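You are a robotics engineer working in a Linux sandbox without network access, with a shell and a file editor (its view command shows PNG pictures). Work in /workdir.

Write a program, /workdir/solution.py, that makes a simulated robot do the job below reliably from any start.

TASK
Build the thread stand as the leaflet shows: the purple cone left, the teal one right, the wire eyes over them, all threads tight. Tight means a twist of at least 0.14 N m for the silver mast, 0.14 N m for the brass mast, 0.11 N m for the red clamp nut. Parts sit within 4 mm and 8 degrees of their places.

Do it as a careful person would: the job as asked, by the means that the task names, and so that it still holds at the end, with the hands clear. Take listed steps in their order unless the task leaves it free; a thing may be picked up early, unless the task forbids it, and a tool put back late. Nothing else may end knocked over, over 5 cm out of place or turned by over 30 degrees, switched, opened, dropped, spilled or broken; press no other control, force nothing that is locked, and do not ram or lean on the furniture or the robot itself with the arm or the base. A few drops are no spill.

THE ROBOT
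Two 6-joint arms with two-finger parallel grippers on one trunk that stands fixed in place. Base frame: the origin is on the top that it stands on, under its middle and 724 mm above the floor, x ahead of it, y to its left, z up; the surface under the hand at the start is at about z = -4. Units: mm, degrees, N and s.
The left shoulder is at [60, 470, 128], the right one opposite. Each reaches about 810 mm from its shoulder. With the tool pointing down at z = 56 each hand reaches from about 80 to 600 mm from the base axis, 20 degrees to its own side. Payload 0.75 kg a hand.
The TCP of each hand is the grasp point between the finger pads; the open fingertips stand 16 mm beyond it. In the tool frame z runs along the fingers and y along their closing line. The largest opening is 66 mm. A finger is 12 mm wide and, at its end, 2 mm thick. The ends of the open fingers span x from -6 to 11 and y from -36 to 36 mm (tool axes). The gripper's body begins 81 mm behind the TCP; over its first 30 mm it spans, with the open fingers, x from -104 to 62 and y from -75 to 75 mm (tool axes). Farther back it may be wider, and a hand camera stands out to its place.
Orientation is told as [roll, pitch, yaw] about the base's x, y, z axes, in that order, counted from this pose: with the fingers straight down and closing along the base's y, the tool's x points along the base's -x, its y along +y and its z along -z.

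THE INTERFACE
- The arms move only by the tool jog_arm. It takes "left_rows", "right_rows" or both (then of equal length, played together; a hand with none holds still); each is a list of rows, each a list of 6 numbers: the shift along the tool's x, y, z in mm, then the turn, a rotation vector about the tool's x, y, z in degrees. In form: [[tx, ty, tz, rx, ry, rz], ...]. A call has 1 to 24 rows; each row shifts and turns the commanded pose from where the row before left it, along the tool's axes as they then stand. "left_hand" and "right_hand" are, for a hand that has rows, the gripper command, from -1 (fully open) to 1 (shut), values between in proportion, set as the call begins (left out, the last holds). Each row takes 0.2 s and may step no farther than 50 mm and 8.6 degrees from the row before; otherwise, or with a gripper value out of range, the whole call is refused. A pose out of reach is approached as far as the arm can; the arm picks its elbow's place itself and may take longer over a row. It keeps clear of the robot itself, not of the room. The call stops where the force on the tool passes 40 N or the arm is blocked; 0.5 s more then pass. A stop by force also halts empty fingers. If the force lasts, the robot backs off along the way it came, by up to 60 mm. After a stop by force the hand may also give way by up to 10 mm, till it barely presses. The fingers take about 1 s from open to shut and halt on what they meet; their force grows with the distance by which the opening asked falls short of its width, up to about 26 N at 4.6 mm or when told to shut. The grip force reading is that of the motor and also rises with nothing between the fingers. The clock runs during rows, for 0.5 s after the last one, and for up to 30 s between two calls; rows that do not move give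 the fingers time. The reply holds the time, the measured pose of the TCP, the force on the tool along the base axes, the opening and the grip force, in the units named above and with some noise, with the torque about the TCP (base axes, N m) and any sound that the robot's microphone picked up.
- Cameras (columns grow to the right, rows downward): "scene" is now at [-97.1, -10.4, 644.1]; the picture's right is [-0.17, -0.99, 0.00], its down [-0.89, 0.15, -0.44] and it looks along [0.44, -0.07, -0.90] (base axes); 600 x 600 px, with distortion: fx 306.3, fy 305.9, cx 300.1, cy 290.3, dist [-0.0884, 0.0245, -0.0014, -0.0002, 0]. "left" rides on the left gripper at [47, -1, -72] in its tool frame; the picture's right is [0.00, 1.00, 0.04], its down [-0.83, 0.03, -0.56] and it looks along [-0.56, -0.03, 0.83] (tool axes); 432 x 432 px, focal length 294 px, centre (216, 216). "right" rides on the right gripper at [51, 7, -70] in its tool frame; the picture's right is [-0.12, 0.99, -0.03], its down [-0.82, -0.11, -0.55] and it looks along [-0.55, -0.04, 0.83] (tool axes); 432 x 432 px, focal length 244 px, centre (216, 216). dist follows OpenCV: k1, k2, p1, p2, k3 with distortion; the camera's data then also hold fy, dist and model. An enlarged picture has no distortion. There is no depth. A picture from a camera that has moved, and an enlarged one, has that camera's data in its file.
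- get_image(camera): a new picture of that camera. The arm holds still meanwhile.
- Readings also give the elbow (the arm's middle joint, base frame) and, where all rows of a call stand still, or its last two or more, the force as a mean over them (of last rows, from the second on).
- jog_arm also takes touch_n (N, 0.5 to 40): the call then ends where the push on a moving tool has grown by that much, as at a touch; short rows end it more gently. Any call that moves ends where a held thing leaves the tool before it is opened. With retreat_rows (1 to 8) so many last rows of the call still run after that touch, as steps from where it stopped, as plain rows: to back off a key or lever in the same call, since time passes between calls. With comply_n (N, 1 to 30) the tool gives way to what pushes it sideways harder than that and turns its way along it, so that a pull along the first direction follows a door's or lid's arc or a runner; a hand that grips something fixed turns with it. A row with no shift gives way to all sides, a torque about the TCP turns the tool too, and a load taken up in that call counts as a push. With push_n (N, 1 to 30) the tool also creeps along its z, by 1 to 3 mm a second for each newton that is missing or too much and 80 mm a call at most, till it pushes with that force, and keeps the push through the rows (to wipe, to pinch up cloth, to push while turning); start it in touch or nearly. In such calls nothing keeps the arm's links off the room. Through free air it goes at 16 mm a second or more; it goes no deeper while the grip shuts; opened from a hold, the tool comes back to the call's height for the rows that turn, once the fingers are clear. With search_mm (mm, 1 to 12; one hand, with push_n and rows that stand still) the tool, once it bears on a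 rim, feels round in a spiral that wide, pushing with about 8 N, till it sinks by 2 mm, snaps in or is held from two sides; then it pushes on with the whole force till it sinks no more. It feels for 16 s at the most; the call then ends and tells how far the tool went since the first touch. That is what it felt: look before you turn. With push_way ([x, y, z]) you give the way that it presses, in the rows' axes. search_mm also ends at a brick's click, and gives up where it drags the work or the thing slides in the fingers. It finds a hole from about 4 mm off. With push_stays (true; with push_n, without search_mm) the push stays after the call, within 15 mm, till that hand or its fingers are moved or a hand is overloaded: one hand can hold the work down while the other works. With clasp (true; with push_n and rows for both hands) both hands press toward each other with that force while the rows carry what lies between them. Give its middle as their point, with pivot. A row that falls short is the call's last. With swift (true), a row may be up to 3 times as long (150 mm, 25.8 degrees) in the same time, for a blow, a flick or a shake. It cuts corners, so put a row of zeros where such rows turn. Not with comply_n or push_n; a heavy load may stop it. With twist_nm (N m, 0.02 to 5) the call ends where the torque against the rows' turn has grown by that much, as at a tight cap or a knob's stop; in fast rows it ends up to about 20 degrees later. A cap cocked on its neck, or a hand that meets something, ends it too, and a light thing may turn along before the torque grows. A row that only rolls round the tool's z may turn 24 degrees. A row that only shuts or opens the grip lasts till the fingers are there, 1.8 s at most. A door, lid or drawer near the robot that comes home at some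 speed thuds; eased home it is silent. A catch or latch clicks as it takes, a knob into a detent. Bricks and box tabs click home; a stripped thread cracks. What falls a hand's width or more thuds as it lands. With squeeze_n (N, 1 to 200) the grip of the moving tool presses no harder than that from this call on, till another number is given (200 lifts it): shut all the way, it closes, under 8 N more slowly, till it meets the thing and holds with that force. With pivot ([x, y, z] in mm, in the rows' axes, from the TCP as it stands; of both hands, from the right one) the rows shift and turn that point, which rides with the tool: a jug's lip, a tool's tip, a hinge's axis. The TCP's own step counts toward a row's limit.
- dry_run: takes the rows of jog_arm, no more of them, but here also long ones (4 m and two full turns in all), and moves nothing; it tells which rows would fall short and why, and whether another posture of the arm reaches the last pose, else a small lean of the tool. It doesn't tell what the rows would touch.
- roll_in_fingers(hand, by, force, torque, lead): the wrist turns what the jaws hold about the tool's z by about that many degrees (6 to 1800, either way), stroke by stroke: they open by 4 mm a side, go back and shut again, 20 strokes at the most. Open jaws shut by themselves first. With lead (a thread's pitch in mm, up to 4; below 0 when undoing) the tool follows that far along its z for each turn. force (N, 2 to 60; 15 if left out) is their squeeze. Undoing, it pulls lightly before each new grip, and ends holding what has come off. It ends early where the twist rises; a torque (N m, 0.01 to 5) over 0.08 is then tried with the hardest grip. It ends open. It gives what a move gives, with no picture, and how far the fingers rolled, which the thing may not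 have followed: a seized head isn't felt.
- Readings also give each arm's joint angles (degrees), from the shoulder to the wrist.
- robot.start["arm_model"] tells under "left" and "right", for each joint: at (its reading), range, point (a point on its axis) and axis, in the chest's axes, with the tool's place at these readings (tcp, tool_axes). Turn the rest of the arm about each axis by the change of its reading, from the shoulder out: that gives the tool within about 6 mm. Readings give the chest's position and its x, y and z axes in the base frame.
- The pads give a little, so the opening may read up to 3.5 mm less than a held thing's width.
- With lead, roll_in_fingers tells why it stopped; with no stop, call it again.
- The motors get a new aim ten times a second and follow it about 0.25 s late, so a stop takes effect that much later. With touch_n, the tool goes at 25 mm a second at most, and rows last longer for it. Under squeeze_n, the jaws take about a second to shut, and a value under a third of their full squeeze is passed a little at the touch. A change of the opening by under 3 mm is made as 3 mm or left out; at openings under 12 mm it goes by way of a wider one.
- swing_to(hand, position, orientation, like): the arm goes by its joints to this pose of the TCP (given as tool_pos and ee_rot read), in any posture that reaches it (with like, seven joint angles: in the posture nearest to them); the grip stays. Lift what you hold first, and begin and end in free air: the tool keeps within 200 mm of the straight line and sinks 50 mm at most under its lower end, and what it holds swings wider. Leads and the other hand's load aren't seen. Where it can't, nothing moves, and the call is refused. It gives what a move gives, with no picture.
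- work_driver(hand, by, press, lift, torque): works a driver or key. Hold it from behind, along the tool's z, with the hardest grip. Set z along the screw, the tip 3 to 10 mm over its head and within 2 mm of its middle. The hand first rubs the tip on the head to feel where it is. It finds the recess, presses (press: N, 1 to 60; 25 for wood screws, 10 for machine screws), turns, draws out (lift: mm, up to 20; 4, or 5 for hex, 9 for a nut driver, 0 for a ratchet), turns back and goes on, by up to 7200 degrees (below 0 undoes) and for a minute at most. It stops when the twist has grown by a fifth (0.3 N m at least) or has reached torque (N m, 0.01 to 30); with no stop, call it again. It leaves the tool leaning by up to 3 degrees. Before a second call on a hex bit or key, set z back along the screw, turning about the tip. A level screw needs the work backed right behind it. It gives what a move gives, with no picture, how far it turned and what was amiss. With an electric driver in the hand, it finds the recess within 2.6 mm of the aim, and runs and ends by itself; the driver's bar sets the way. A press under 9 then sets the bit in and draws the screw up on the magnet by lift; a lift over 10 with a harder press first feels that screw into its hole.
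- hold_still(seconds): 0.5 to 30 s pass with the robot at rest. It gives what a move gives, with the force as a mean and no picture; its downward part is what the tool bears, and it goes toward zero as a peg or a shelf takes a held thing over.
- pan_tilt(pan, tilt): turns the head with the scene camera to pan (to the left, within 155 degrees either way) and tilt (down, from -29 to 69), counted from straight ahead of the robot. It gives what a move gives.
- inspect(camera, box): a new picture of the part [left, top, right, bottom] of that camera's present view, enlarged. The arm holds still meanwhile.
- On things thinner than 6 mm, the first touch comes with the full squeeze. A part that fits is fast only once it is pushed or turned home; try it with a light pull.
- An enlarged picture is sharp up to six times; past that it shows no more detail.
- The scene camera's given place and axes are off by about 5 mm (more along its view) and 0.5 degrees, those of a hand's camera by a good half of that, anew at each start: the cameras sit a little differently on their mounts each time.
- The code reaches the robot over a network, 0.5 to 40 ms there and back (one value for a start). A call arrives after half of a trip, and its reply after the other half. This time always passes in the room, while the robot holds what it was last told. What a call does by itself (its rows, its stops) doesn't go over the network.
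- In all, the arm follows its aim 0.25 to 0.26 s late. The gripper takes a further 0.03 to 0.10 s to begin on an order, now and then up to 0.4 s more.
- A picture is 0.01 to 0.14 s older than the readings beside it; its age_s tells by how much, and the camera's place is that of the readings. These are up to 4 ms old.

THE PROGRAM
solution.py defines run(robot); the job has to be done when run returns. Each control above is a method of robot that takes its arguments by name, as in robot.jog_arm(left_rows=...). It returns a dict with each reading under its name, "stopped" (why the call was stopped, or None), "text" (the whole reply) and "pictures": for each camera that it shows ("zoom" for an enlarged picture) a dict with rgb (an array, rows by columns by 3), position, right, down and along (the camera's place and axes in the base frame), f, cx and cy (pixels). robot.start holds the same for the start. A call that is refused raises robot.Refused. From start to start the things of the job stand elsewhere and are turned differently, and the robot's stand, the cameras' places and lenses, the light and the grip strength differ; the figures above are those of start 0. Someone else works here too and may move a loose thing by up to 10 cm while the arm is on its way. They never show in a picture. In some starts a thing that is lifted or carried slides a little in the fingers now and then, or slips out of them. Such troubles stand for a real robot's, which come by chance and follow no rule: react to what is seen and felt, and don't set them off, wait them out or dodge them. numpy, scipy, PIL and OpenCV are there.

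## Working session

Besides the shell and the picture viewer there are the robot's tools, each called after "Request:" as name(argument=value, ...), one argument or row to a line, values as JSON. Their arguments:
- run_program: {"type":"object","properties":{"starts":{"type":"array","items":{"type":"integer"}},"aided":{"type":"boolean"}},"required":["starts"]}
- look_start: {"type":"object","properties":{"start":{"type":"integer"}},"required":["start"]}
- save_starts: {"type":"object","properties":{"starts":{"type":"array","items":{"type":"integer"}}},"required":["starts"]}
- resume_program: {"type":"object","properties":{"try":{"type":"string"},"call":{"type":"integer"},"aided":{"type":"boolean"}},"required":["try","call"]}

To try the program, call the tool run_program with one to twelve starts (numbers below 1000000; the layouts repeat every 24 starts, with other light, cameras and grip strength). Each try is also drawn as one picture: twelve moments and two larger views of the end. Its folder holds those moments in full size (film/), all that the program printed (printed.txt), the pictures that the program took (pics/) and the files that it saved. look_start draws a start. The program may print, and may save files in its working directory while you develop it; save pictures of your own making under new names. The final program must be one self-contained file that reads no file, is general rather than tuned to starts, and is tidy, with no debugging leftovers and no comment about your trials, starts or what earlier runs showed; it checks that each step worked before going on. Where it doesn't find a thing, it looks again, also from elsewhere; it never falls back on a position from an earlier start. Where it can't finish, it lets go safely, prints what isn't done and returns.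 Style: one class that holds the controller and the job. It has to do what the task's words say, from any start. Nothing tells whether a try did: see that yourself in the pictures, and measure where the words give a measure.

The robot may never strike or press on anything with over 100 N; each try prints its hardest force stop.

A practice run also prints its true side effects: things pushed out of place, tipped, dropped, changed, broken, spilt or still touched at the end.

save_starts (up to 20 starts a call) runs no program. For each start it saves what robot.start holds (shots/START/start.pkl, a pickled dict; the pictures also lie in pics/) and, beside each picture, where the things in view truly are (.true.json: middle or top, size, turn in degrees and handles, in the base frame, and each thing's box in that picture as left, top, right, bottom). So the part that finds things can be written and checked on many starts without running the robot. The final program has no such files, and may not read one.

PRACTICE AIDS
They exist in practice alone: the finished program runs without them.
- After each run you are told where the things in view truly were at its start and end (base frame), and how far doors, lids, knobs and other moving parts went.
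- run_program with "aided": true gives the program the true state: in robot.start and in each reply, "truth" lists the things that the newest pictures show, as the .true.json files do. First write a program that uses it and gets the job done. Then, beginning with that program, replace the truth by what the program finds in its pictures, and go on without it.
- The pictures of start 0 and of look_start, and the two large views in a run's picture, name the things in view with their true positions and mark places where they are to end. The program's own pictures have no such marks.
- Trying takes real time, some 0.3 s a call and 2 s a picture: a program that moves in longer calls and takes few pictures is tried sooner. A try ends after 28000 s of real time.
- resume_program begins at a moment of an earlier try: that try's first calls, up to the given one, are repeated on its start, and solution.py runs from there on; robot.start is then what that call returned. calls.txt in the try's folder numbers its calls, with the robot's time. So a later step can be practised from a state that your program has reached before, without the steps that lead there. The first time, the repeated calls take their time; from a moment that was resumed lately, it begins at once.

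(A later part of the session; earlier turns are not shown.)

```bash
cd /workdir && for s in 146 147 148 149 150 151; do echo == $s; cat runs/066_start$s/printed.txt; done; ls runs/066_start150/pics | tail -8; python - <<'E'
from PIL import Image
import glob
ims=[]
for r in sorted(glob.glob('runs/06[56]_start*')):
    p=sorted(glob.glob(r+'/pics/*zoom*.png'), key=lambda s:int(s.split('/')[-1].split('_')[0]))
    print(r,len(p),p[-3:])
    ims.append([Image.open(q).convert('RGB').resize((330,330)) for q in p[-1:]])
W=Image.new('RGB',(330*4,330*3))
for i,l in enumerate(ims):
    W.paste(l[0],(330*(i%4),330*(i//4)))
W.save('/tmp/ends.png')
E
```

```text
== 146
== 147
== 148
== 149
== 150
Mishap: the clamp nut does not lie as it seemed to.
== 151
985_zoom.json
985_zoom.png
990_zoom.json
990_zoom.png
991_zoom.json
991_zoom.png
992_zoom.json
992_zoom.png
runs/065_start140 459 ['runs/065_start140/pics/1398_zoom.png', 'runs/065_start140/pics/1399_zoom.png', 'runs/065_start140/pics/1400_zoom.png']
runs/065_start141 379 ['runs/065_start141/pics/1154_zoom.png', 'runs/065_start141/pics/1155_zoom.png', 'runs/065_start141/pics/1156_zoom.png']
runs/065_start142 436 ['runs/065_start142/pics/1314_zoom.png', 'runs/065_start142/pics/1315_zoom.png', 'runs/065_start142/pics/1316_zoom.png']
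runs/065_start143 436 ['runs/065_start143/pics/1368_zoom.png', 'runs/065_start143/pics/1369_zoom.png', 'runs/065_start143/pics/1370_zoom.png']
runs/065_start144 435 ['runs/065_start144/pics/1317_zoom.png', 'runs/065_start144/pics/1318_zoom.png', 'runs/065_start144/pics/1319_zoom.png']
runs/065_start145 418 ['runs/065_start145/pics/1439_zoom.png', 'runs/065_start145/pics/1440_zoom.png', 'runs/065_start145/pics/1441_zoom.png']
runs/066_start146 416 ['runs/066_start146/pics/1350_zoom.png', 'runs/066_start146/pics/1351_zoom.png', 'runs/066_start146/pics/1352_zoom.png']
runs/066_start147 369 ['runs/066_start147/pics/1202_zoom.png', 'runs/066_start147/pics/1203_zoom.png', 'runs/066_start147/pics/1204_zoom.png']
runs/066_start148 389 ['runs/066_start148/pics/1263_zoom.png', 'runs/066_start148/pics/1264_zoom.png', 'runs/066_start148/pics/1265_zoom.png']
runs/066_start149 433 ['runs/066_start149/pics/1336_zoom.png', 'runs/066_start149/pics/1337_zoom.png', 'runs/066_start149/pics/1338_zoom.png']
runs/066_start150 392 ['runs/066_start150/pics/1306_zoom.png', 'runs/066_start150/pics/1307_zoom.png', 'runs/066_start150/pics/1308_zoom.png']
runs/066_start151 417 ['runs/066_start151/pics/1228_zoom.png', 'runs/066_start151/pics/1229_zoom.png', 'runs/066_start151/pics/1230_zoom.png']
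```

View /tmp/ends.png

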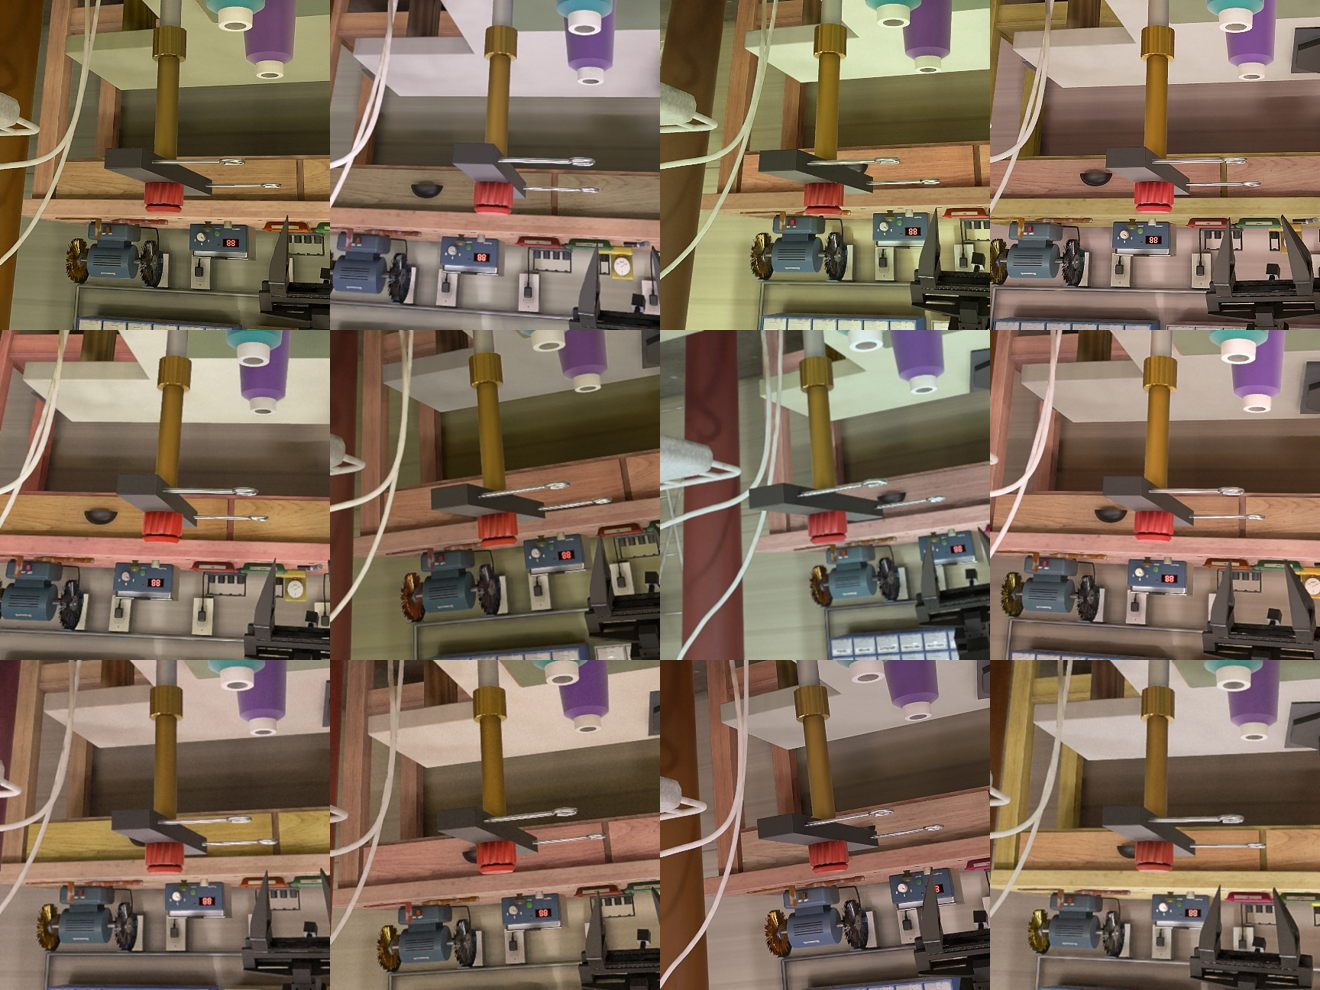

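```bash
cd /workdir && tail -5 runs/066_start151/calls.txt | cut -c1-300; grep -c twist runs/06[56]_start*/calls.txt; sed -n 1,420p solution.py
```

```text
1167 1248.5 s inspect
1168 1248.5 s inspect
1169 1248.9 s inspect
1170 1249.0 s inspect
1171 1249.0 s inspect
runs/065_start140/calls.txt:0
runs/065_start141/calls.txt:0
runs/065_start142/calls.txt:0
runs/065_start143/calls.txt:0
runs/065_start144/calls.txt:0
runs/065_start145/calls.txt:0
runs/066_start146/calls.txt:0
runs/066_start147/calls.txt:0
runs/066_start148/calls.txt:0
runs/066_start149/calls.txt:0
runs/066_start150/calls.txt:0
runs/066_start151/calls.txt:0
"""Builds the thread stand: masts, spindles, saucers, cones, guide bar and clamp nut.

Every part has an outline model. One Kalman filter matches the models to the edges in the
pictures of all three cameras, and so learns the places of the parts together with the errors
of the arms and the cameras. The world frame is the top of the parts board. Its unit is the
millimetre of the models; the robot is scaled to it, since the kit's true size is not known.
"""
import re
from functools import cache
from itertools import product
from types import SimpleNamespace as Bag

import cv2
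import numpy as np
from scipy.linalg import block_diag
from scipy.sparse.csgraph import dijkstra
from scipy.spatial import cKDTree
from scipy.spatial.distance import cdist
from scipy.spatial.transform import Rotation

DEG = np.pi / 180
SAME = np.eye(4)


# ---------------------------------------------------------------- rigid motions

def pose(position=(0, 0, 0), axes=np.eye(3)):
    position, axes = np.asarray(position, float), np.asarray(axes, float)
    out = np.zeros(np.broadcast_shapes(position.shape[:-1], axes.shape[:-2]) + (4, 4))
    out[..., :3, :3], out[..., :3, 3], out[..., 3, 3] = axes, position, 1
    return out


def shift(x=0, y=0, z=0):
    return pose([x, y, z])


def spin(axis, angle):
    """Turn about the x, y or z axis; the angle may be an array."""
    i, j = {"x": (1, 2), "y": (2, 0), "z": (0, 1)}[axis]
    out = np.tile(SAME, np.shape(angle) + (1, 1))
    out[..., i, i] = out[..., j, j] = np.cos(angle)
    out[..., j, i], out[..., i, j] = np.sin(angle), -np.sin(angle)
    return out


def motion(step):
    """Pose from a shift and a rotation vector."""
    step = np.asarray(step, float)
    return pose(step[..., :3], Rotation.from_rotvec(step[..., 3:]).as_matrix())


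def step_of(place):
    return np.r_[place[:3, 3], Rotation.from_matrix(place[:3, :3]).as_rotvec()]


def rows_through(tools):
    """The rows of a jog from the first of some tool poses through the others."""
    return np.array([step_of(step) for step in inv(tools[:-1]) @ tools[1:]]) / spread(1, 1)


def between(start, end, count):
    """Poses on the straight way from one pose to another, without the first."""
    return start @ motion(np.arange(1, count + 1)[:, None] / count * step_of(inv(start) @ end))


def inv(place):
    return np.linalg.inv(place)


def turned(place, vectors):
    return np.asarray(vectors, float) @ np.swapaxes(place[..., :3, :3], -1, -2)


def carry(place, points):
    origin = place[..., :3, 3] if np.ndim(points) == 1 else place[..., None, :3, 3]
    return turned(place, points) + origin


def scaled(place, factor):
    return pose(place[..., :3, 3] * factor, place[..., :3, :3])


def adjoint(place):
    """Maps a small step in the axes of a pose to a twist about the world's origin."""
    axes = place[:3, :3]
    return np.block([[axes, np.cross(place[:3, 3], axes.T).T], [np.zeros((3, 3)), axes]])


def length(vectors):
    return np.sqrt(np.einsum("...i,...i", vectors, vectors))


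def unit(vectors):
    return vectors / (length(vectors)[..., None] + 1e-12)


def grid(*ranges):
    return np.stack(np.meshgrid(*ranges, indexing="ij"), -1).reshape(-1, len(ranges)).astype(float)


def ranked(entries):
    return sorted(entries, key=lambda entry: -entry.score)


def spread(mm, degrees):
    return np.r_[np.ones(3) * mm, np.ones(3) * degrees * DEG]


def lean(place):
    """Angle between a pose's z axis and the vertical, in degrees."""
    return np.arccos(np.clip(place[..., 2, 2], -1, 1)) / DEG


def alike(places, other, degrees):
    """Tells which poses are turned by less than so much from another one."""
    return (places * other)[..., :3, :3].sum((-1, -2)) > 1 + 2 * np.cos(degrees * DEG)


def heading(place):
    """A pose's turn about the vertical."""
    return np.arctan2(place[1, 0] - place[0, 1], place[0, 0] + place[1, 1])


DOWN = spin("y", np.pi)


# ---------------------------------------------------------------- solids

def lathe(profile, at=SAME):
    """Solid of revolution; the profile runs anticlockwise in (radius, height)."""
    corners = np.array(profile, float)
    way = unit(np.diff(corners, axis=0))
    return Bag(round=True, at=at, corners=corners, normals=way[:, ::-1] * [1, -1])


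def prism(polygon, low, high, at=SAME):
    """Upright solid over a convex, anticlockwise polygon."""
    corners = np.array(polygon, float)
    way = unit(np.roll(corners, -1, 0) - corners)
    return Bag(round=False, at=at, corners=corners, normals=way[:, ::-1] * [1, -1],
               low=low, high=high)


def block(half_x, half_y, low, high, at=SAME):
    return prism(np.array([(-1, -1), (1, -1), (1, 1), (-1, 1)]) * [half_x, half_y], low, high, at)


def rounded(corners):
    """Polygon from corners given as (x, y, radius)."""
    points, out = np.array(corners, float)[:, :2], []
    for i, (_, _, radius) in enumerate(corners):
        into = unit(points[i] - points[i - 1])
        bend = np.arccos(into @ unit(points[(i + 1) % len(points)] - points[i]))
        centre = points[i] + radius * (into[::-1] * [-1, 1] - into * np.tan(bend / 2))
        angles = np.arctan2(-into[0], into[1]) + np.linspace(0, bend, 5)
        out.extend(centre + radius * np.c_[np.cos(angles), np.sin(angles)])
    return out


def ring(radius, height, gap):
    angles = np.linspace(0, 2 * np.pi, max(int(2 * np.pi * radius / gap), 4), endpoint=False)
    cos, sin = np.cos(angles), np.sin(angles)
    return np.c_[radius * cos, radius * sin, 0 * cos + height], np.c_[-sin, cos, 0 * cos]


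def line(start, end, gap):
    start, way = np.asarray(start, float), np.subtract(end, start)
    count = int(length(way) / gap + 0.7)
    return start + (np.arange(count)[:, None] + 0.5) / max(count, 1) * way, \
        np.tile(unit(way), (count, 1))


def edges(solid, eye, gap):
    """Points and tangents on those rims and silhouettes of a solid that face an eye."""
    corners, normals, found = solid.corners, solid.normals, [np.zeros((2, 0, 3))]
    if solid.round:
        for i, (radius, height) in enumerate(corners[1:-1]):
            points, ways = ring(radius, height, gap)
            sight = np.c_[points[:, :2] @ eye[:2] / radius - radius, eye[2] - points[:, 2]]
            facing = (sight @ normals[i:i + 2].T).max(1) > 0
            found.append((points[facing], ways[facing]))
        for low, high, (out, up) in zip(corners, corners[1:], normals):
            if out > 0.05:
                cos = (low[0] - up / out * (eye[2] - low[1])) / (length(eye[:2]) + 1e-9)
                for side in (1, -1) if abs(cos) < 1 else ():
                    angle = np.arctan2(eye[1], eye[0]) + side * np.arccos(cos)
                    plane = np.array([[np.cos(angle), np.sin(angle), 0], [0, 0, 1]])
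                    found.append(line(low @ plane, high @ plane, gap))
    else:
        facing = ((eye[:2] - corners) * normals).sum(1) > 0
        for i, (one, two) in enumerate(zip(corners, np.roll(corners, -1, 0))):
            for height, open_to in ((solid.low, eye[2] < solid.low),
                                    (solid.high, eye[2] > solid.high)):
                if facing[i] or open_to:
                    found.append(line([*one, height], [*two, height], gap))
            if facing[i] != facing[i - 1] or facing[i] and normals[i] @ normals[i - 1] < 0.5:
                found.append(line([*one, solid.low], [*one, solid.high], gap))
    return tuple(np.vstack(column) for column in zip(*found))


def outline_of(solids, eye, gap):
    """The edges of several solids, in their common frame."""
    found = [edges(solid, carry(inv(solid.at), eye), gap) for solid in solids]
    return (np.vstack([carry(solid.at, points) for solid, (points, _) in zip(solids, found)]),
            np.vstack([turned(solid.at, ways) for solid, (_, ways) in zip(solids, found)]))


def hides(solid, points, eye):
    """Tells for which of the points the solid stands in the line of sight."""
    points, eye = carry(inv(solid.at), points), carry(inv(solid.at), eye)
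    far, way = length(eye - points)[:, None], unit(eye - points)
    corners, normals, near = solid.corners, solid.normals, 1.5
    with np.errstate(all="ignore"):
        if not solid.round:
            faces = np.vstack([np.c_[normals, np.zeros(len(normals))], [0, 0, 1], [0, 0, -1]])
            levels = np.r_[(normals * corners).sum(1), solid.high, -solid.low] - 0.1
            rate = way @ faces.T
            hit = (levels - points @ faces.T) / rate
            return np.where(rate < 0, hit, near).max(1).clip(near) < \
                np.minimum(np.where(rate >= 0, hit, far), far).min(1)
        out, up = normals.T
        level = (normals * corners[:-1]).sum(1) - up * points[:, 2:]
        rate = -up * way[:, 2:]
        a = out ** 2 * (way[:, :2] ** 2).sum(1)[:, None] - rate ** 2
        b = out ** 2 * (way[:, :2] * points[:, :2]).sum(1)[:, None] - level * rate
        c = out ** 2 * (points[:, :2] ** 2).sum(1)[:, None] - level ** 2
        hit = (np.sqrt(b * b - a * c + 1e-9) * [[[1]], [[-1]]] - b) / a
        spot = points[:, None] + hit[..., None] * way[:, None]
        spot = np.stack([np.hypot(spot[..., 0], spot[..., 1]), spot[..., 2]], -1) - corners[:-1]
        sides = np.diff(corners, axis=0)
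        share = (spot * sides).sum(-1) / (sides ** 2).sum(1)
        return ((hit > near) & (hit < far) & (abs(share - 0.5) <= 0.5)
                & (abs((spot * normals).sum(-1)) < 0.01)).any((0, 2))


def behind_balls(balls, points, eye):
    """Tells for which of the points one of the balls stands in the line of sight."""
    way, centres = unit(points - eye), balls[:, :3] - eye
    along = way @ centres.T
    nearest = np.clip(along, 0, length(points - eye)[:, None])
    return (length(centres) ** 2 + nearest * (nearest - 2 * along) < balls[:, 3] ** 2).any(1)


def skin(solids, gap):
    """Points all over the surface of some solids."""
    cloud = []
    for solid in solids:
        corners = solid.corners
        if solid.round:
            rims = np.vstack([corners] + [line(a, b, gap)[0] for a, b in zip(corners, corners[1:])])
            points = np.vstack([ring(radius, height, gap)[0] for radius, height in rims])
        else:
            rim = np.vstack([corners] + [line(a, b, gap)[0]
                                         for a, b in zip(corners, np.roll(corners, -1, 0))])
            top = grid(*map(np.arange, rim.min(0), rim.max(0), (gap, gap)))
            top = top[(((top[:, None] - corners) * solid.normals).sum(2) < 0).all(1)]
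            points = np.vstack([np.c_[top, np.full(len(top), solid.high)]]
                               + [np.c_[rim, np.full(len(rim), height)]
                                  for height in np.r_[solid.low:solid.high:gap, solid.high]])
        cloud.append(carry(solid.at, points))
    return np.vstack(cloud)


# ---------------------------------------------------------------- the kit

TABLE = -11.3
BOARD = (133.0, 313.3)
LEAFLET_FACING = np.array([-0.81, 0, 0.59])  # it leans back from the board's far edge
LEAFLET_LEFT, TABLE_END = -100, 300
FOOT_PLACE = shift(45.4)
PEGS = [shift(85.3, y) for y in (152.4, -152.4)]  # the board's holders for the masts
PLATE, STUD_X, STUD_TOP = 13.7, 35.6, 28.0
BOSS_X, BOSS_Y, BOSS_TOP = -26.2, 57.2, 33.8
SILVER_TOP, BRASS_TOP, BAR_TOP = 101.9, 94.3, 11.6


def mast(shoulder, top):
    return [lathe([(0, 0), (11.7, 0), (11.7, 19.9), (7.5, 19.9), (7.5, shoulder),
                   (2.8, shoulder), (2.8, top), (0, top)])]


SHAPES = {
    "board": [block(*BOARD, TABLE, -1), block(129.9, 310.2, -1.1, 0)]
    + [block(14.9, 14.9, 0, 18.7, shift(-86, y)) for y in (171.5, -171.5)]
    + [lathe([(0, 0), (3.3, 0), (3.3, 9.4), (0, 9.4)], peg) for peg in PEGS],
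    "foot": [prism(rounded([(-64.2, -99.7, 18), (11.4, -99.7, 27), (63.9, -28.4, 15),
                            (63.9, 28.4, 15), (11.4, 99.7, 27), (-64.2, 99.7, 18)]), 0, PLATE),
             lathe([(2.9, PLATE), (2.9, STUD_TOP), (0, STUD_TOP)], shift(STUD_X))]
    + [lathe([(0, PLATE), (13.1, PLATE), (13.1, BOSS_TOP), (7.4, BOSS_TOP), (5.8, BOSS_TOP - 1.6),
              (5.8, PLATE)], shift(BOSS_X, y)) for y in (BOSS_Y, -BOSS_Y)],
    "silver": mast(SILVER_TOP, 115.7),
    "brass": mast(BRASS_TOP, 117.7),
    "spindle": [lathe([(0, 0), (3.9, 0), (5.7, 1.8), (5.7, 117.1), (3.9, 118.9), (0, 118.9)])],
    "saucer": [lathe([(6.3, 2), (6.3, 0), (24, 0), (27.8, 3), (28, 13.3), (26.4, 13.3), (26, 3.8),
                      (6.3, 3.8), (6.3, 2)])],
    "cone": [lathe([(6.5, 12), (11.3, 0), (22.8, 0), (22.2, 10.3), (24.2, 12.4), (17.4, 87.6),
                    (10.1, 91.7), (10.1, 101), (6.5, 101), (6.5, 12)])],
    "bar": [block(11.3, 74.1, 0, BAR_TOP), lathe([(4, BAR_TOP), (3.4, BAR_TOP), (3.4, 0)])]
    + [lathe([(0.9, 11.3), (0.9, 52.5)], shift(0, y, 6) @ spin("y", -90 * DEG))
       for y in (BOSS_Y, -BOSS_Y)]
    + [lathe([(6.4, -0.5), (7.3, 0), (5.5, 0), (6.4, -0.5)], shift(-59.1, y, 6))
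       for y in (BOSS_Y, -BOSS_Y)],
    "nut": [lathe([(0, 0), (12.7, 0), (12.7, 12.8), (11.9, 16.1), (10, 18), (0, 18)])],
}

# How a fallen guide bar can lodge on the stand: behind the cones (flat, wedged, on edge) or on top.
LODGINGS = [shift(x, y, z) @ spin("z", yaw * DEG) @ spin("y", tilt * DEG)
            for x, z, yaw, tilt in ((11, PLATE, 180, 0), (11, 35, 180, -31), (15, 25, 180, 90),
                                    (BOSS_X, 139, 0, 0)) for y in range(-16, 17, 8)]

# Where the fingers take a part, its width there, and how far beyond the TCP that spot lies.
GRIPS = {name: Bag(height=height, width=width, depth=depth) for name, height, width, depth in (
    ("silver", 64, 15, 0), ("brass", 60, 15, 0), ("collar", 11, 23.4, 8), ("spindle", 90, 11.4, 0),
    ("saucer", 8, 56, 10.5), ("cone", 54, 40.9, 5), ("bar", 6.5, 22.6, 11.5),
    ("nut", 7.5, 25.4, 11), ("flutes", 11, 25.4, 11))}

# What each part sits on and where. Then, as heights over that place, where it starts to go on,
# where it is surely on, where the hand lets it go and where its thread catches. Last, its pitch
# and how well it has to be aimed.
SEATS = {name: Bag(on=on, at=np.array(at), entry=entry, started=started, release=release,
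                   thread=thread, pitch=pitch, aim=aim)
         for name, on, at, entry, started, release, thread, pitch, aim in (
    ("silver", "foot", (STUD_X, 0, PLATE + 2.4), 11.9, 8.3, 2.1, 3.6, 1.25, 0.8),
    ("brass", "silver", (0, 0, SILVER_TOP + 1.2), 12.6, 9, 2.1, 3.6, 1.25, 0.8),
    ("spindle", "foot", (BOSS_X, BOSS_Y, 15.4), 18.4, 14.4, -1.5, 0, 0, 1),
    ("saucer", "spindle", (0, 0, 18.6), 100.3, 96.3, 0.8, 0, 0, 1),
    ("cone", "spindle", (0, 0, 22.6), 96.3, 92.3, 0, 0, 0, 1.5),
    ("bar", "brass", (0, 0, BRASS_TOP), 23.4, 20.4, 0, 0, 0, 0.7),
    ("nut", "brass", (0, 0, BRASS_TOP + BAR_TOP), 11.8, 8.8, 3, 6.9, 1, 0.7))}
NOTCH = 7.5  # degrees between the grips of a stroke
SHORT_STROKE = 8  # notches
MOST_BOUTS = 10  # of turning one part, before its thread is given up
BAR_LEAD = 1.5  # degrees by which the guide bar is set ahead, since the nut takes it back a little

# How a thread is tightened: where the fingers hold it, at which tilts and how hard. It is tight
# once the wrist has read the least twist (the task's, plus its own friction) and the flutes force
# the fingers so far apart, once a stroke's three highest readings are firm, or once one is the
# most. The nut gets less than the masts, so that it does not turn them, and the bar with them.
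MAST_FINISH = Bag(spot=GRIPS["collar"], tilts=(28, 38), squeeze=200,
                  apart=1.1, least=0.14 + 0.08, firm=0.28, most=0.42)
NUT_FINISH = Bag(spot=GRIPS["flutes"], tilts=(0, 10, 20, 30, 40), squeeze=17,
                 apart=0.5, least=0.11 + 0.09, firm=0.26, most=0.33)

# Hue and its tolerance, then the ranges of saturation and of brightness against white.
COLOURS = {"purple": (280, 45, 0.15, 1, 0.1, 2), "teal": (180, 28, 0.3, 1, 0.1, 2),
           "red": (358, 20, 0.4, 1, 0.2, 2), "yellow": (42, 20, 0.5, 1, 0.15, 2),
           "wood": (30, 22, 0.2, 0.62, 0.3, 2), "black": (0, 180, 0, 0.4, 0, 0.42),
           "grey": (0, 180, 0, 0.3, 0.3, 2)}


def room_behind(points, leeway=0):
    """How far points are from the leaflet, or beside it from the table's far edge."""
    return np.maximum((points - (BOARD[0], 0, TABLE)) @ LEAFLET_FACING + leeway,
                      np.minimum(points[..., 1] - LEAFLET_LEFT, TABLE_END - points[..., 0]))


def attitudes(kind, fallen):
    """The ways in which a part usually rests, or the other ways."""
    usual, other, count = {
        "silver": ([0], [93], 90), "brass": ([0], [93], 90), "spindle": ([0], [90], 90),
        "saucer": ([0, 20], [180, 160], 8), "cone": ([0], [95], 48), "bar": ([0], [90], 90),
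        "nut": ([0, 30, 90], [180], 12)}[kind]
    return [spin("z", yaw) @ spin("y", tilt * DEG) for tilt in (other if fallen else usual)
            for yaw in np.arange(count if tilt % 180 or kind == "bar" else 1) * 2 * np.pi / count]


# ---------------------------------------------------------------- the arms

UPPER_ARM, FOREARM, HAND = 305.9, 300.0, 199.7
LIMITS = np.array([(-170, 170), (-88, 77), (14, 163), (-165, 165), (12, 123), (-170, 170)]) * DEG
NEAR_ENOUGH = np.array([0.04, 0.06, 0.06, 0.12, 0.12, 0.3]) * DEG
OPEN = 66.0
PLAY = spread(0.7, 0.15)  # what the calibration leaves of the tool's error
PUSH = spread(1.5, 1) * (1, 1, 0, 0, 0, 1)  # how a thing may be pushed along the board
HINGE = spread(0.5, 0.5) * (1, 1, 1, 1, 1, 4)  # how the guide bar may sit on its mast
SLIP = spread(1, 1) * (1.5, 0.3, 1.5, 0.8, 3, 0.8)  # how a part may shift in the fingers
ARM_BALLS = {link: np.array([(0, 0, z, radius) for z in np.linspace(0, end, count)])
             for link, end, count, radius in ((1, 260, 5, 60), (2, 300, 8, 42))}
POLE_BALLS = np.array([(0, 0, 0, 55)] + [(-z / 6, 0, z, 32) for z in range(30, 640, 30)])
FIXED_BALLS = np.vstack([POLE_BALLS] + [[(60, y, 10, 105), (60, y, 128, 70)] for y in (470, -470)])


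def links(joints):
    """Frames of the six joints (the last is the tool's), from the shoulder."""
    yaw, lift, elbow, roll, wrist, twist = np.moveaxis(joints, -1, 0)
    frames = [spin("z", yaw)]
    for reach, axis, angle in ((0, "y", lift), (UPPER_ARM, "y", elbow), (FOREARM, "z", roll),
                               (0, "y", wrist), (HAND, "z", twist)):
        frames.append(frames[-1] @ shift(z=reach) @ spin(axis, angle))
    return frames


def joint_axes(frames):
    return np.stack([frame[..., :3, k] for frame, k in zip(frames, (2, 1, 1, 2, 1, 2))], -2)


def joints_for(tool):
    """Elbow-up joint angles for tool poses given from the shoulder."""
    x, y, z = np.moveaxis(tool[..., :3, 3] - HAND * tool[..., :3, 2], -1, 0)
    cos = (x * x + y * y + z * z - UPPER_ARM ** 2 - FOREARM ** 2) / (2 * UPPER_ARM * FOREARM)
    yaw, elbow = np.arctan2(y, x), np.arccos(np.clip(cos, -1, 1))
    lift = np.arctan2(np.hypot(x, y), z) \
        - np.arctan2(FOREARM * np.sin(elbow), UPPER_ARM + FOREARM * np.cos(elbow))
    rest = spin("y", -lift - elbow) @ spin("z", -yaw) @ tool
    return np.stack([yaw, lift, elbow, np.arctan2(rest[..., 1, 2], rest[..., 0, 2]),
                     np.arccos(np.clip(rest[..., 2, 2], -1, 1)),
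                     np.arctan2(rest[..., 2, 1], -rest[..., 2, 0])], -1)


def longest_run(flags):
    """Indices of the longest unbroken run of true flags on a ring."""
    twice = np.r_[flags, flags]
    pieces = np.split(np.arange(len(twice)), np.flatnonzero(~twice))
    return max((piece[twice[piece]] for piece in pieces), key=len)[:len(flags)] % len(flags)


def shortest_way(distances, free):
    """The shortest way from node 0 to node 1 over legs that prove free, if there is one."""
    while (onward := dijkstra(distances, indices=1, return_predecessors=True)[1])[0] >= 0:
```

```bash
cd /workdir && sed -n 1335,1846p solution.py
```

```text
    # ------------------------------------------------------------ handling parts

    def cameras(self):
        return [self.head] + [arm.camera for arm in self.arms]

    def reach_in(self, arm, part, grip, spot):
        """Brings the open fingers round a part, after a close look at it."""
        back, expected = self.standoff(part), self.place(part)
        self.park(self.other(arm))
        self.travel(arm, expected @ grip @ back)
        self.fingers(arm, gape(spot))
        self.doubt(part.own, spread(0.7, 0.7) * (not part.holder))
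        views = self.look(self.standing(), self.middle(part), part.radius + 25,
                          [self.head, arm.camera], wide=[arm.camera])
        if part.match < SURE + 0.08 and not part.holder:
            self.track(views, part, spread(1, 2), pose(part.middle))
            if part.kind in ("nut", "saucer"):
                turns = attitudes(part.kind, False) + attitudes(part.kind, True)
                places = pose(self.middle(part)) @ turns @ pose(-part.middle)
                self.reconsider(views[1:], part, places)
            if part.match < LIKELY:
                self.find(part, views[:1], SURE)
                raise RuntimeError(f"the {part.name} is not where it was")
            if not alike(self.place(part), expected, 15):
                raise RuntimeError(f"the {part.name} does not lie as it seemed to")
        if part.match < 0.3:
            raise RuntimeError(f"the {part.name} is not seen before the fingers")
        goal = self.place(part) @ grip
        self.settle(arm, goal @ back, 2)
        self.glide(arm, goal @ shift(z=-4))
        self.settle(arm, goal)

    def grasp(self, part, plan):
        """Shuts the fingers on a part."""
        arm, spot = plan.arm, GRIPS[part.kind]
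        part.tried.append(plan.tool)
        self.reach_in(arm, part, plan.grip, spot)
        self.fingers(arm, 0)
        if abs(arm.opening * self.scale.value[0] - spot.width + 1.5) > 5:
            raise RuntimeError(f"the fingers have missed the {part.name}")
        tool, point = self.place(arm), (0, 0, spot.height)
        off = carry(inv(tool) @ self.place(part), point) - carry(inv(plan.grip), point)
        self.suppose(part, tool @ pose(off * (1, 0, 1)) @ inv(plan.grip), SLIP, arm, about=tool)

    def watch(self, part, centre, radius, slip=1):
        """Sees with all cameras how a held part sits in the fingers."""
        self.doubt(part.own, slip * SLIP, inv(part.own.value))
        views = self.look([part] + self.standing(), centre, radius, self.cameras())
        self.track(views, part, SLIP, inv(part.own.value))
        if part.match < 0.3:
            raise RuntimeError(f"the {part.name} is not seen in the fingers")

    def lift(self, part):
        self.glide(part.holder, shift(z=35) @ self.place(part.holder), 6)
        self.watch(part, self.middle(part), part.radius + 25, slip=0)

    def bring(self, part, goal, rise=0):
        """Carries the held part to some height over a goal."""
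        if not (way := self.delivery(part, goal, rise)):
            raise RuntimeError(f"the {part.name} can't reach its place in this grip")
        self.travel(way.arm, shift(z=rise + 15) @ way.tool)

    def align(self, part, goal, within):
        """Steers the held part to a pose by sight."""
        for _ in range(4):
            self.settle(part.holder, self.tool_for(part, goal), 0.8 * within, part.own.value[:3, 3])
            self.watch(part, goal[:3, 3], max(part.radius, 60), slip=0.1)
            if length((self.place(part) - goal)[:2, 3]) < within:
                break

    def insert(self, part):
        """Gets the held part started on its stud or spindle, or in its hole."""
        arm, fit = part.holder, SEATS[part.kind]
        self.watch(part, self.middle(part), part.radius + 45)
        if self.support(part).match < LIKELY:
            self.check_stand(self.foot)
        for attempt in range(6):
            aside = spin("z", 2.4 * attempt) @ shift(0.2 * attempt) @ spin("z", -2.4 * attempt)
            mouth = self.seat(part) @ aside @ shift(z=fit.entry)
            self.align(part, mouth @ shift(z=2.5), fit.aim)
            self.glide(arm, self.tool_for(part, mouth @ shift(z=-8)), 2)
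            self.watch(part, mouth[:3, 3], max(part.radius, 60))
            if self.sits(part, fit.started):
                return
            self.glide(arm, shift(z=fit.entry + 6 - self.height(part)) @ self.place(arm), 3)
            self.check_stand(self.support(part))
        raise RuntimeError(f"the {part.name} does not go on")

    def lower(self, part):
        """Slides the held part down to its seat and leaves it there."""
        arm, start, end = part.holder, self.height(part), SEATS[part.kind].release
        for height in np.linspace(start, end, 2 + int(abs(start - end) / 15))[1:]:
            self.glide(arm, self.tool_for(part, self.seat(part) @ shift(z=height)), 4)
            if self.height(part) > height + 8:
                break
        self.let_go(arm, part, GRIPS[part.kind], self.foot)

    def lay_down(self, part, places):
        """Sets the held part down in the first of some poses that the hand can reach."""
        place = next((place for place in places if self.delivery(part, place)), None)
        if place is None:
            raise RuntimeError(f"there is no place to lay the {part.name} down")
        self.bring(part, place)
        self.settle(part.holder, self.tool_for(part, shift(z=8) @ place))
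        self.glide(part.holder, self.tool_for(part, place), 2)
        self.let_go(part.holder, part, GRIPS[part.kind], None)

    def slide(self, part, beside, goal):
        """Moves a part on what it rests on, by a spot beside its grip; tells if a hand could."""
        spot = GRIPS[part.kind]
        if plan := self.plan(part, self.place(part) @ beside, goal @ beside, lifted=False):
            self.reach_in(plan.arm, part, beside @ plan.grip, spot)
            self.fingers(plan.arm, 0, 8)
            self.glide(plan.arm, goal @ beside @ plan.grip, 3)
            self.settle(plan.arm, goal @ beside @ plan.grip)
            self.suppose(part, goal, HINGE if part.holder else 2 * PUSH, part.holder)
            self.withdraw(plan.arm, part, spot)
            self.check_stand(self.foot)
        return plan is not None

    def withdraw(self, arm, part, spot):
        self.fingers(arm, gape(spot))
        self.glide(arm, self.place(arm) @ self.standoff(part))

    def let_go(self, arm, part, spot, holder):
        """Opens the fingers, draws them back and looks at the part."""
        self.suppose(part, self.place(part), spread(1, 1.5) * (1, 1, 2.5, 1, 1, 1), holder)
        self.withdraw(arm, part, spot)
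        self.check_stand(part)

    def check_stand(self, thing):
        """Measures the stand, which may have been pushed a little, and one thing on or near it."""
        self.doubt(self.base, 0.1 * PUSH)
        self.doubt(self.foot.own, PUSH)
        centre = carry(self.place(self.foot), (0, 0, 40))
        views = self.look(self.standing(), centre, 130, self.cameras())
        if self.foot.match < SURE:
            self.track(views, self.foot, PUSH)
            if self.foot.match < 0.35:
                raise RuntimeError("the stand is not where it was")
        views = self.look(self.standing(), self.middle(thing), thing.radius + 20, self.cameras())
        if thing.match < SURE and thing is not self.foot:
            self.track(views, thing, spread(1, 1.5), pose(thing.middle))
            if thing.match < 0.35:
                thing.known, thing.holder = False, None
                raise RuntimeError(f"the {thing.name} is not seen where it should be")

    # ------------------------------------------------------------ screwing

    def arc(self, part, spot, tilts):
        """Brings a hand round a part, and gives the grips of its longest clockwise stroke."""
        arcs = []
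        for arm, tilt in product(self.arms, tilts):
            options = grips(spot, tilt, np.arange(360, 0, -NOTCH))
            tools = self.place(part) @ options
            joints = self.joints_at(arm, np.array([tools, tools @ self.standoff(part)]))
            gaps = self.clearance(arm, gape(spot), ignore=part, alone=True)
            span = longest_run((slack(joints[0]) > 4) & (gaps(joints[0]) > 1)
                               & (abs(joints[0] - np.roll(joints[0], 1, 0)).max(1) < 30 * DEG))
            doors = np.flatnonzero((slack(joints[1]) > -2)[span] & (gaps(joints[1]) > 1)[span])
            if len(span) > SHORT_STROKE and len(doors):
                arcs.append(Bag(score=len(span) - tilt / 4, arm=arm, spot=spot, grips=options[span],
                                door=doors[len(doors) // 2], stride=1 if tilt else 3))
        if not arcs:
            raise RuntimeError(f"no hand can turn the {part.name}")
        arc = ranked(arcs)[0]
        self.reach_in(arc.arm, part, arc.grips[arc.door], spot)
        arc.tools = self.place(part) @ arc.grips
        return arc

    def swing(self, arc, end, rise=0):
        """Moves the hand along the arc, raised by so much on the way; returns a stop's reason."""
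        start = length(self.joints_at(arc.arm, arc.tools) - arc.arm.joints).argmin()
        count = max(int(np.ceil(abs(end - start) / arc.stride)), 1)
        tools = arc.tools[np.linspace(start, end, count + 1).round().astype(int)]
        tools = np.concatenate([shift(z=rise) @ tools, tools[-1:]]) if rise else tools[1:]
        return self.follow(arc.arm, self.joints_at(arc.arm, tools), swift=True)

    def swing_back(self, arc, end):
        """Opens the fingers and takes them along the arc, clear of what lies below."""
        self.fingers(arc.arm, gape(arc.spot))
        if stopped := self.swing(arc, end, 7 * (arc.stride == 1)):
            raise RuntimeError(f"the {arc.arm.name} arm was stopped: {stopped}")

    def swing_on(self, arc, end):
        """Turns the gripped part, and tells whether it is still well between the fingers."""
        stopped = self.swing(arc, end)
        return not stopped and arc.arm.opening * self.scale.value[0] > arc.spot.width - 4

    def run_down(self, part, turns):
        """Spins a part down its thread by so many turns."""
        spot = GRIPS["flutes" if part.kind == "nut" and turns < 4 else part.kind]
        arc = self.arc(part, spot, (0, 10, 20, 30, 40))
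        notches = int(turns * 360 / NOTCH)
        while notches > 0:
            stroke = min(notches, len(arc.tools) - 1)
            self.swing_back(arc, 0)
            self.settle(arc.arm, arc.tools[0], 1.5)
            self.fingers(arc.arm, 0, 8 if part.kind == "nut" else 16)
            if not self.swing_on(arc, stroke):
                break
            notches -= stroke
        self.swing_back(arc, arc.door)
        self.suppose(part, self.place(part) @ shift(z=-turns * SEATS[part.kind].pitch), PUSH)
        self.let_go(arc.arm, part, arc.spot, self.foot)

    def wrench(self, part, arc, finish, notches):
        """Makes one slow stroke till the part is tight; tells whether it ran freely to the end.

        A nut that takes the guide bar along has become as tight as the masts under it.
        """
        arm, skew = arc.arm, heading(self.misfit(self.bar)) / DEG
        self.fingers(arm, 0, finish.squeeze)
        narrowest, twists = arm.opening, [0, 0]
        for notch in notches:
            if not self.swing_on(arc, notch):
                return False
            narrowest = min(narrowest, arm.opening)
            twists.append(arm.twist)
            enough = finish.least if arm.opening > narrowest + finish.apart else finish.most
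            if max(twists) > enough or np.mean(sorted(twists)[-3:]) > finish.firm or (
                    part.kind == "nut" and arm.twist > finish.least and self.skew() < skew - 1.5):
                part.tight = True
                return False
        return True

    def tighten(self, part):
        """Turns a part by its flutes till it is tight or slips; the nut only over a square bar."""
        finish = NUT_FINISH if part.kind == "nut" else MAST_FINISH
        arc = self.arc(part, finish.spot, finish.tilts)
        first = max(len(arc.tools) // 2 - 12, 0)
        for _ in range(5):
            self.swing_back(arc, first)
            if part.kind == "nut" and abs(self.skew()) > self.allowed_skew + 1:
                break
            self.settle(arc.arm, arc.tools[first])
            if not self.wrench(part, arc, finish, range(first + 1, len(arc.tools) - first)):
                break
        self.swing_back(arc, arc.door)
        self.let_go(arc.arm, part, arc.spot, self.foot)

    def skew(self):
        """Sees by how many degrees the guide bar is turned from its seat."""
        bar, seat = self.bar, self.seat(self.bar)

        def agreement(place):
            self.suppose(bar, place, HINGE, self.foot)
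            self.project(outlines := self.outlines(views, [bar]))
            return sum(edge_score(outline.view, outline.local[None], outline.along[None], 2).sum()
                       for outline in outlines)

        self.suppose(bar, seat, HINGE, self.foot)
        views = self.look(self.standing(), seat[:3, 3], 110, self.cameras())
        if bar.match < SURE:
            before = self.belief()
            best = max(seat @ spin("z", np.arange(0, 180, 2) * DEG), key=agreement)
            self.believe(before)
            self.reconsider(views, bar, best @ spin("z", np.array([0, np.pi])))
        if bar.match < 0.35:
            raise RuntimeError(f"the {bar.name} is not seen on its mast")
        return heading(self.misfit(bar)) / DEG

    def slacken(self, nut):
        """Undoes the nut by a short stroke, which frees the guide bar."""
        arc = self.arc(nut, NUT_FINISH.spot, NUT_FINISH.tilts)
        nut.tight, self.slackened = False, True
        self.swing_back(arc, SHORT_STROKE)
        self.settle(arc.arm, arc.tools[SHORT_STROKE])
        self.fingers(arc.arm, 0)
        for notch in reversed(range(SHORT_STROKE)):
            if not self.swing_on(arc, notch):
                break
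        self.swing_back(arc, arc.door)
        self.let_go(arc.arm, nut, arc.spot, self.foot)

    def turn_bar(self, degrees):
        """Takes the loose guide bar beside the nut and turns it on its mast."""
        goal = self.place(self.bar) @ spin("z", degrees * DEG)
        if not any(self.slide(self.bar, shift(y=y), goal) for y in (38, -38)):
            raise RuntimeError(f"no hand can turn the {self.bar.name}")

    def square_bar(self, nut):
        """Brings the guide bar back over the cones, and asks less each time it doesn't follow."""
        skew = self.skew()
        if nut.tight and abs(skew + BAR_LEAD) > 7.5 and not self.slackened:
            self.slacken(nut)
            skew = self.skew()
        while not nut.tight and abs(skew) > self.allowed_skew:
            self.turn_bar(turn := -np.clip(skew, -18, 18))
            before, skew = skew, self.skew()
            if abs(before) - abs(skew) < abs(turn) / 5:
                self.allowed_skew *= 1.6

    # ------------------------------------------------------------ the job

    def support(self, part):
        return next(thing for thing in self.things
                    if thing.kind == SEATS[part.kind].on and thing.side in (0, part.side))

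    def seat(self, part):
        """Where a part belongs, going by the thing that carries it."""
        support = self.support(part)
        axes = self.place(support if support.kind == "spindle" else self.foot)[:3, :3]
        return pose(carry(self.place(support), SEATS[part.kind].at * (1, part.side, 1)), axes) \
            @ spin("z", BAR_LEAD * DEG * (part is self.bar))

    def misfit(self, part):
        return inv(self.seat(part)) @ self.place(part)

    def height(self, part):
        return self.misfit(part)[2, 3]

    def sits(self, part, height):
        """Tells whether a part is in line with its seat and less than so high over it."""
        off = self.misfit(part)
        return part.known and length(off[:2, 3]) < 3.5 and off[2, 3] < height and lean(off) < 7

    def done(self, part):
        return part.holder is self.foot and self.sits(part, 2.5) \
            and (part.tight or not SEATS[part.kind].thread)

    def restage(self, part, goal, rise):
        """Stands a part up or lays it elsewhere, so that a hand can then take it to a goal."""
        start = self.place(part)
        for place in self.resting_places(part):
            plan = self.plan(part, start, place)
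            if plan and (lean(place) < lean(start) - 60 or self.plan(part, place, goal, rise)):
                self.grasp(part, plan)
                self.lift(part)
                self.lay_down(part, [place])
                return
        if part is not self.bar or not self.dislodge(part):
            raise RuntimeError(f"no hand can take the {part.name} to its seat")

    def dislodge(self, bar):
        """Tips the guide bar off its edge or drags it free by one end; tells if a hand could."""
        start = self.place(bar)
        level = shift(z=6) @ spin("y", np.arctan2(start[2, 0], start[2, 2])) @ shift(z=-6)
        if abs(lean(start) - 90) < 30 and self.ground(start[:3, 3]) < PLATE:
            tipped = start @ spin("y", -np.copysign(45 * DEG, start[0, 2]))
            if self.slide(bar, level, shift(z=10) @ tipped):
                return True
        drags = ranked(drag for y in (72, -72) for drag in self.drags(bar, shift(y=y) @ level))
        return any(self.slide(bar, drag.beside, drag.goal) for drag in drags)

    def mount(self, part):
        """Fetches a part and sets it on its seat, or lays it where a hand can do so."""
        fit = SEATS[part.kind]
        goal, rise = self.seat(part) @ shift(z=fit.release), fit.entry - fit.release
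        if not self.held(part):
            if not (plan := self.plan(part, self.place(part), goal, rise)):
                self.restage(part, goal, rise)
                return
            self.grasp(part, plan)
        if not self.sits(part, fit.started):
            self.lift(part)
            self.bring(part, goal, rise)
            self.insert(part)
        self.lower(part)

    def screw(self, part):
        """Runs a part down its thread and tightens it; the nut only over a square bar."""
        fit = SEATS[part.kind]
        while part.bouts < MOST_BOUTS:
            if part.kind == "nut":
                self.square_bar(part)
            if self.done(part) or not self.sits(part, fit.thread + 2.5):
                break
            part.tight, part.bouts = False, part.bouts + 1
            turns = self.height(part) / fit.pitch - 0.35
            if turns > 1.2:
                self.run_down(part, turns)
            else:
                self.tighten(part)

    def advance(self, part):
        """Checks the table, then does what a part still needs."""
        self.review()
        if not part.known:
            self.seek(part)
        twins = [other for other in self.parts if other.kind == part.kind and not other.side]
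        if len(twins) == 2:
            twins.sort(key=lambda twin: self.middle(twin)[1] * twin.known)
            twins[0].side, twins[1].side = -1, 1
        thread = SEATS[part.kind].thread
        if self.held(part) or not self.sits(part, thread + 2.5):
            self.mount(part)
        if thread and self.sits(part, thread + 2.5):
            self.screw(part)

    def review(self):
        """Parks the empty hands, checks that all is where it was, and finds what is not."""
        for arm in self.arms:
            if not self.load(arm):
                self.park(arm)
        self.doubt(self.base, 0.1 * PUSH)
        self.doubt(self.foot.own, 0.3 * PUSH)
        self.fit([self.view(self.head, (0, y, 30), 220) for y in (280, 0, -280)], self.standing())
        if min(self.board.match, self.foot.match) < 0.4 and not self.find_board():
            raise RuntimeError("the board with the foot is not seen")
        missing = [part for part in self.parts if not part.holder and (
            not part.known or part.shown > 30 and part.match < (LIKELY if part.tried else SURE))]
        views = self.overview(self.head) if missing else []
        for part in sorted(missing, key=lambda part: (part.kind == "silver", -part.radius)):
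            self.find(part, views)

    def seek(self, part):
        """Looks for a part with the hands' cameras, and with the arms in other postures."""
        for least in (SURE, LIKELY):
            if any(self.find(part, self.overview(arm.camera), least) for arm in self.arms):
                return
            for arm in self.arms:
                for _ in self.vantages(arm):
                    if self.find(part, self.overview(arm.camera) + self.overview(self.head), least):
                        return
        raise RuntimeError(f"the {part.name} was not found")

    def back_off(self):
        """Opens the empty hands and draws them back from whatever they are near."""
        for arm in self.arms:
            if not self.load(arm) and not self.parked(arm):
                self.fingers(arm, min(arm.opening + 18, OPEN))
                tool = self.place(arm)
                ways = np.array([tool @ shift(z=-70), shift(z=70) @ tool, tool])
                gaps = self.clearance(arm, arm.opening)(self.joints_at(arm, ways))
                self.glide(arm, ways[np.minimum(gaps, 5).argmax()])

    def recover(self, part, afresh):
        """Sorts things out after a mishap; a lost part may have fallen onto its seat."""
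        self.back_off()
        if self.held(part) and afresh:
            self.lay_down(part, self.resting_places(part))
        elif not part.known:
            before = self.belief()
            self.suppose(part, self.seat(part) @ shift(z=SEATS[part.kind].thread),
                         spread(0.7, 1) * (1, 1, 4, 1, 1, 4), self.foot)
            self.look([part], self.middle(part), part.radius + 20, self.cameras())
            if part.match < 0.55:
                self.believe(before)
                part.known, part.holder = False, None
                if part is self.bar:
                    self.find_lodged(part)

    def attempt(self, step, *arguments):
        """Runs a step and tells whether it went without a mishap."""
        try:
            step(*arguments)
        except (RuntimeError, ValueError, self.robot.Refused) as mishap:
            print(f"Mishap: {mishap}.")
            return False
        return True

    def install(self, part):
        """Works on a part till it is done, and tells whether it is."""
        lost = 0
        for count in range(12):
            if not self.attempt(self.advance, part):
                self.attempt(self.recover, part, count % 2)
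            lost = 0 if part.known else lost + 1
            if self.done(part) or lost > 2 or part.bouts == MOST_BOUTS:
                break
        return self.done(part)

    def survey(self):
        """Clears the view, finds the board and the parts, and learns the arms' errors."""
        for arm in self.arms:
            if not self.parked(arm):
                halfway = pose((230, arm.side * 380, 270), arm.reading[:3, :3])
                for joints in (joints_for(inv(arm.shoulder) @ halfway), arm.rest):
                    self.follow(arm, self.sweep(arm.joints, joints))
        pans = [-25, 25, 0]
        while not self.find_board():
            if not pans:
                raise RuntimeError("the board with the foot was not found")
            self.command("pan_tilt", pan=pans.pop(), tilt=60)
            self.view(self.head)
        self.review()
        for arm in self.arms:
            self.look(self.standing(), None, 0, [], [arm.camera])
        for arm in self.arms:
            for _ in self.vantages(arm):
                self.look(self.standing(), self.middle(self.foot), 120, [arm.camera], [arm.camera])

    def finish(self):
        """Lays down what is still held, clears the hands and takes a last look at the stand."""
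        for part in filter(self.held, self.parts):
            self.lay_down(part, self.resting_places(part))
        for arm in self.arms:
            self.park(arm)
        for part in self.parts:
            if part.holder is self.foot and part.kind == "cone":
                self.doubt(part.own, spread(1, 1))
                self.check_stand(part)
        if self.bar.holder is self.foot and abs(self.skew() + BAR_LEAD) > 8:
            print("Not done: the wire eyes are not over the cones.")

    def build(self):
        """Fits the parts in the leaflet's order, and says what isn't done."""
        if self.attempt(self.survey) or self.attempt(self.survey):
            for part in self.parts:
                if not self.install(part):
                    break
            if not self.attempt(self.finish):
                self.attempt(self.back_off)
                self.attempt(self.finish)
        for part in self.parts:
            if not self.done(part):
                print(f"Not done: the {part.name} is not fast in its place.")


def run(robot):
    ThreadStandBuilder(robot).build()
```

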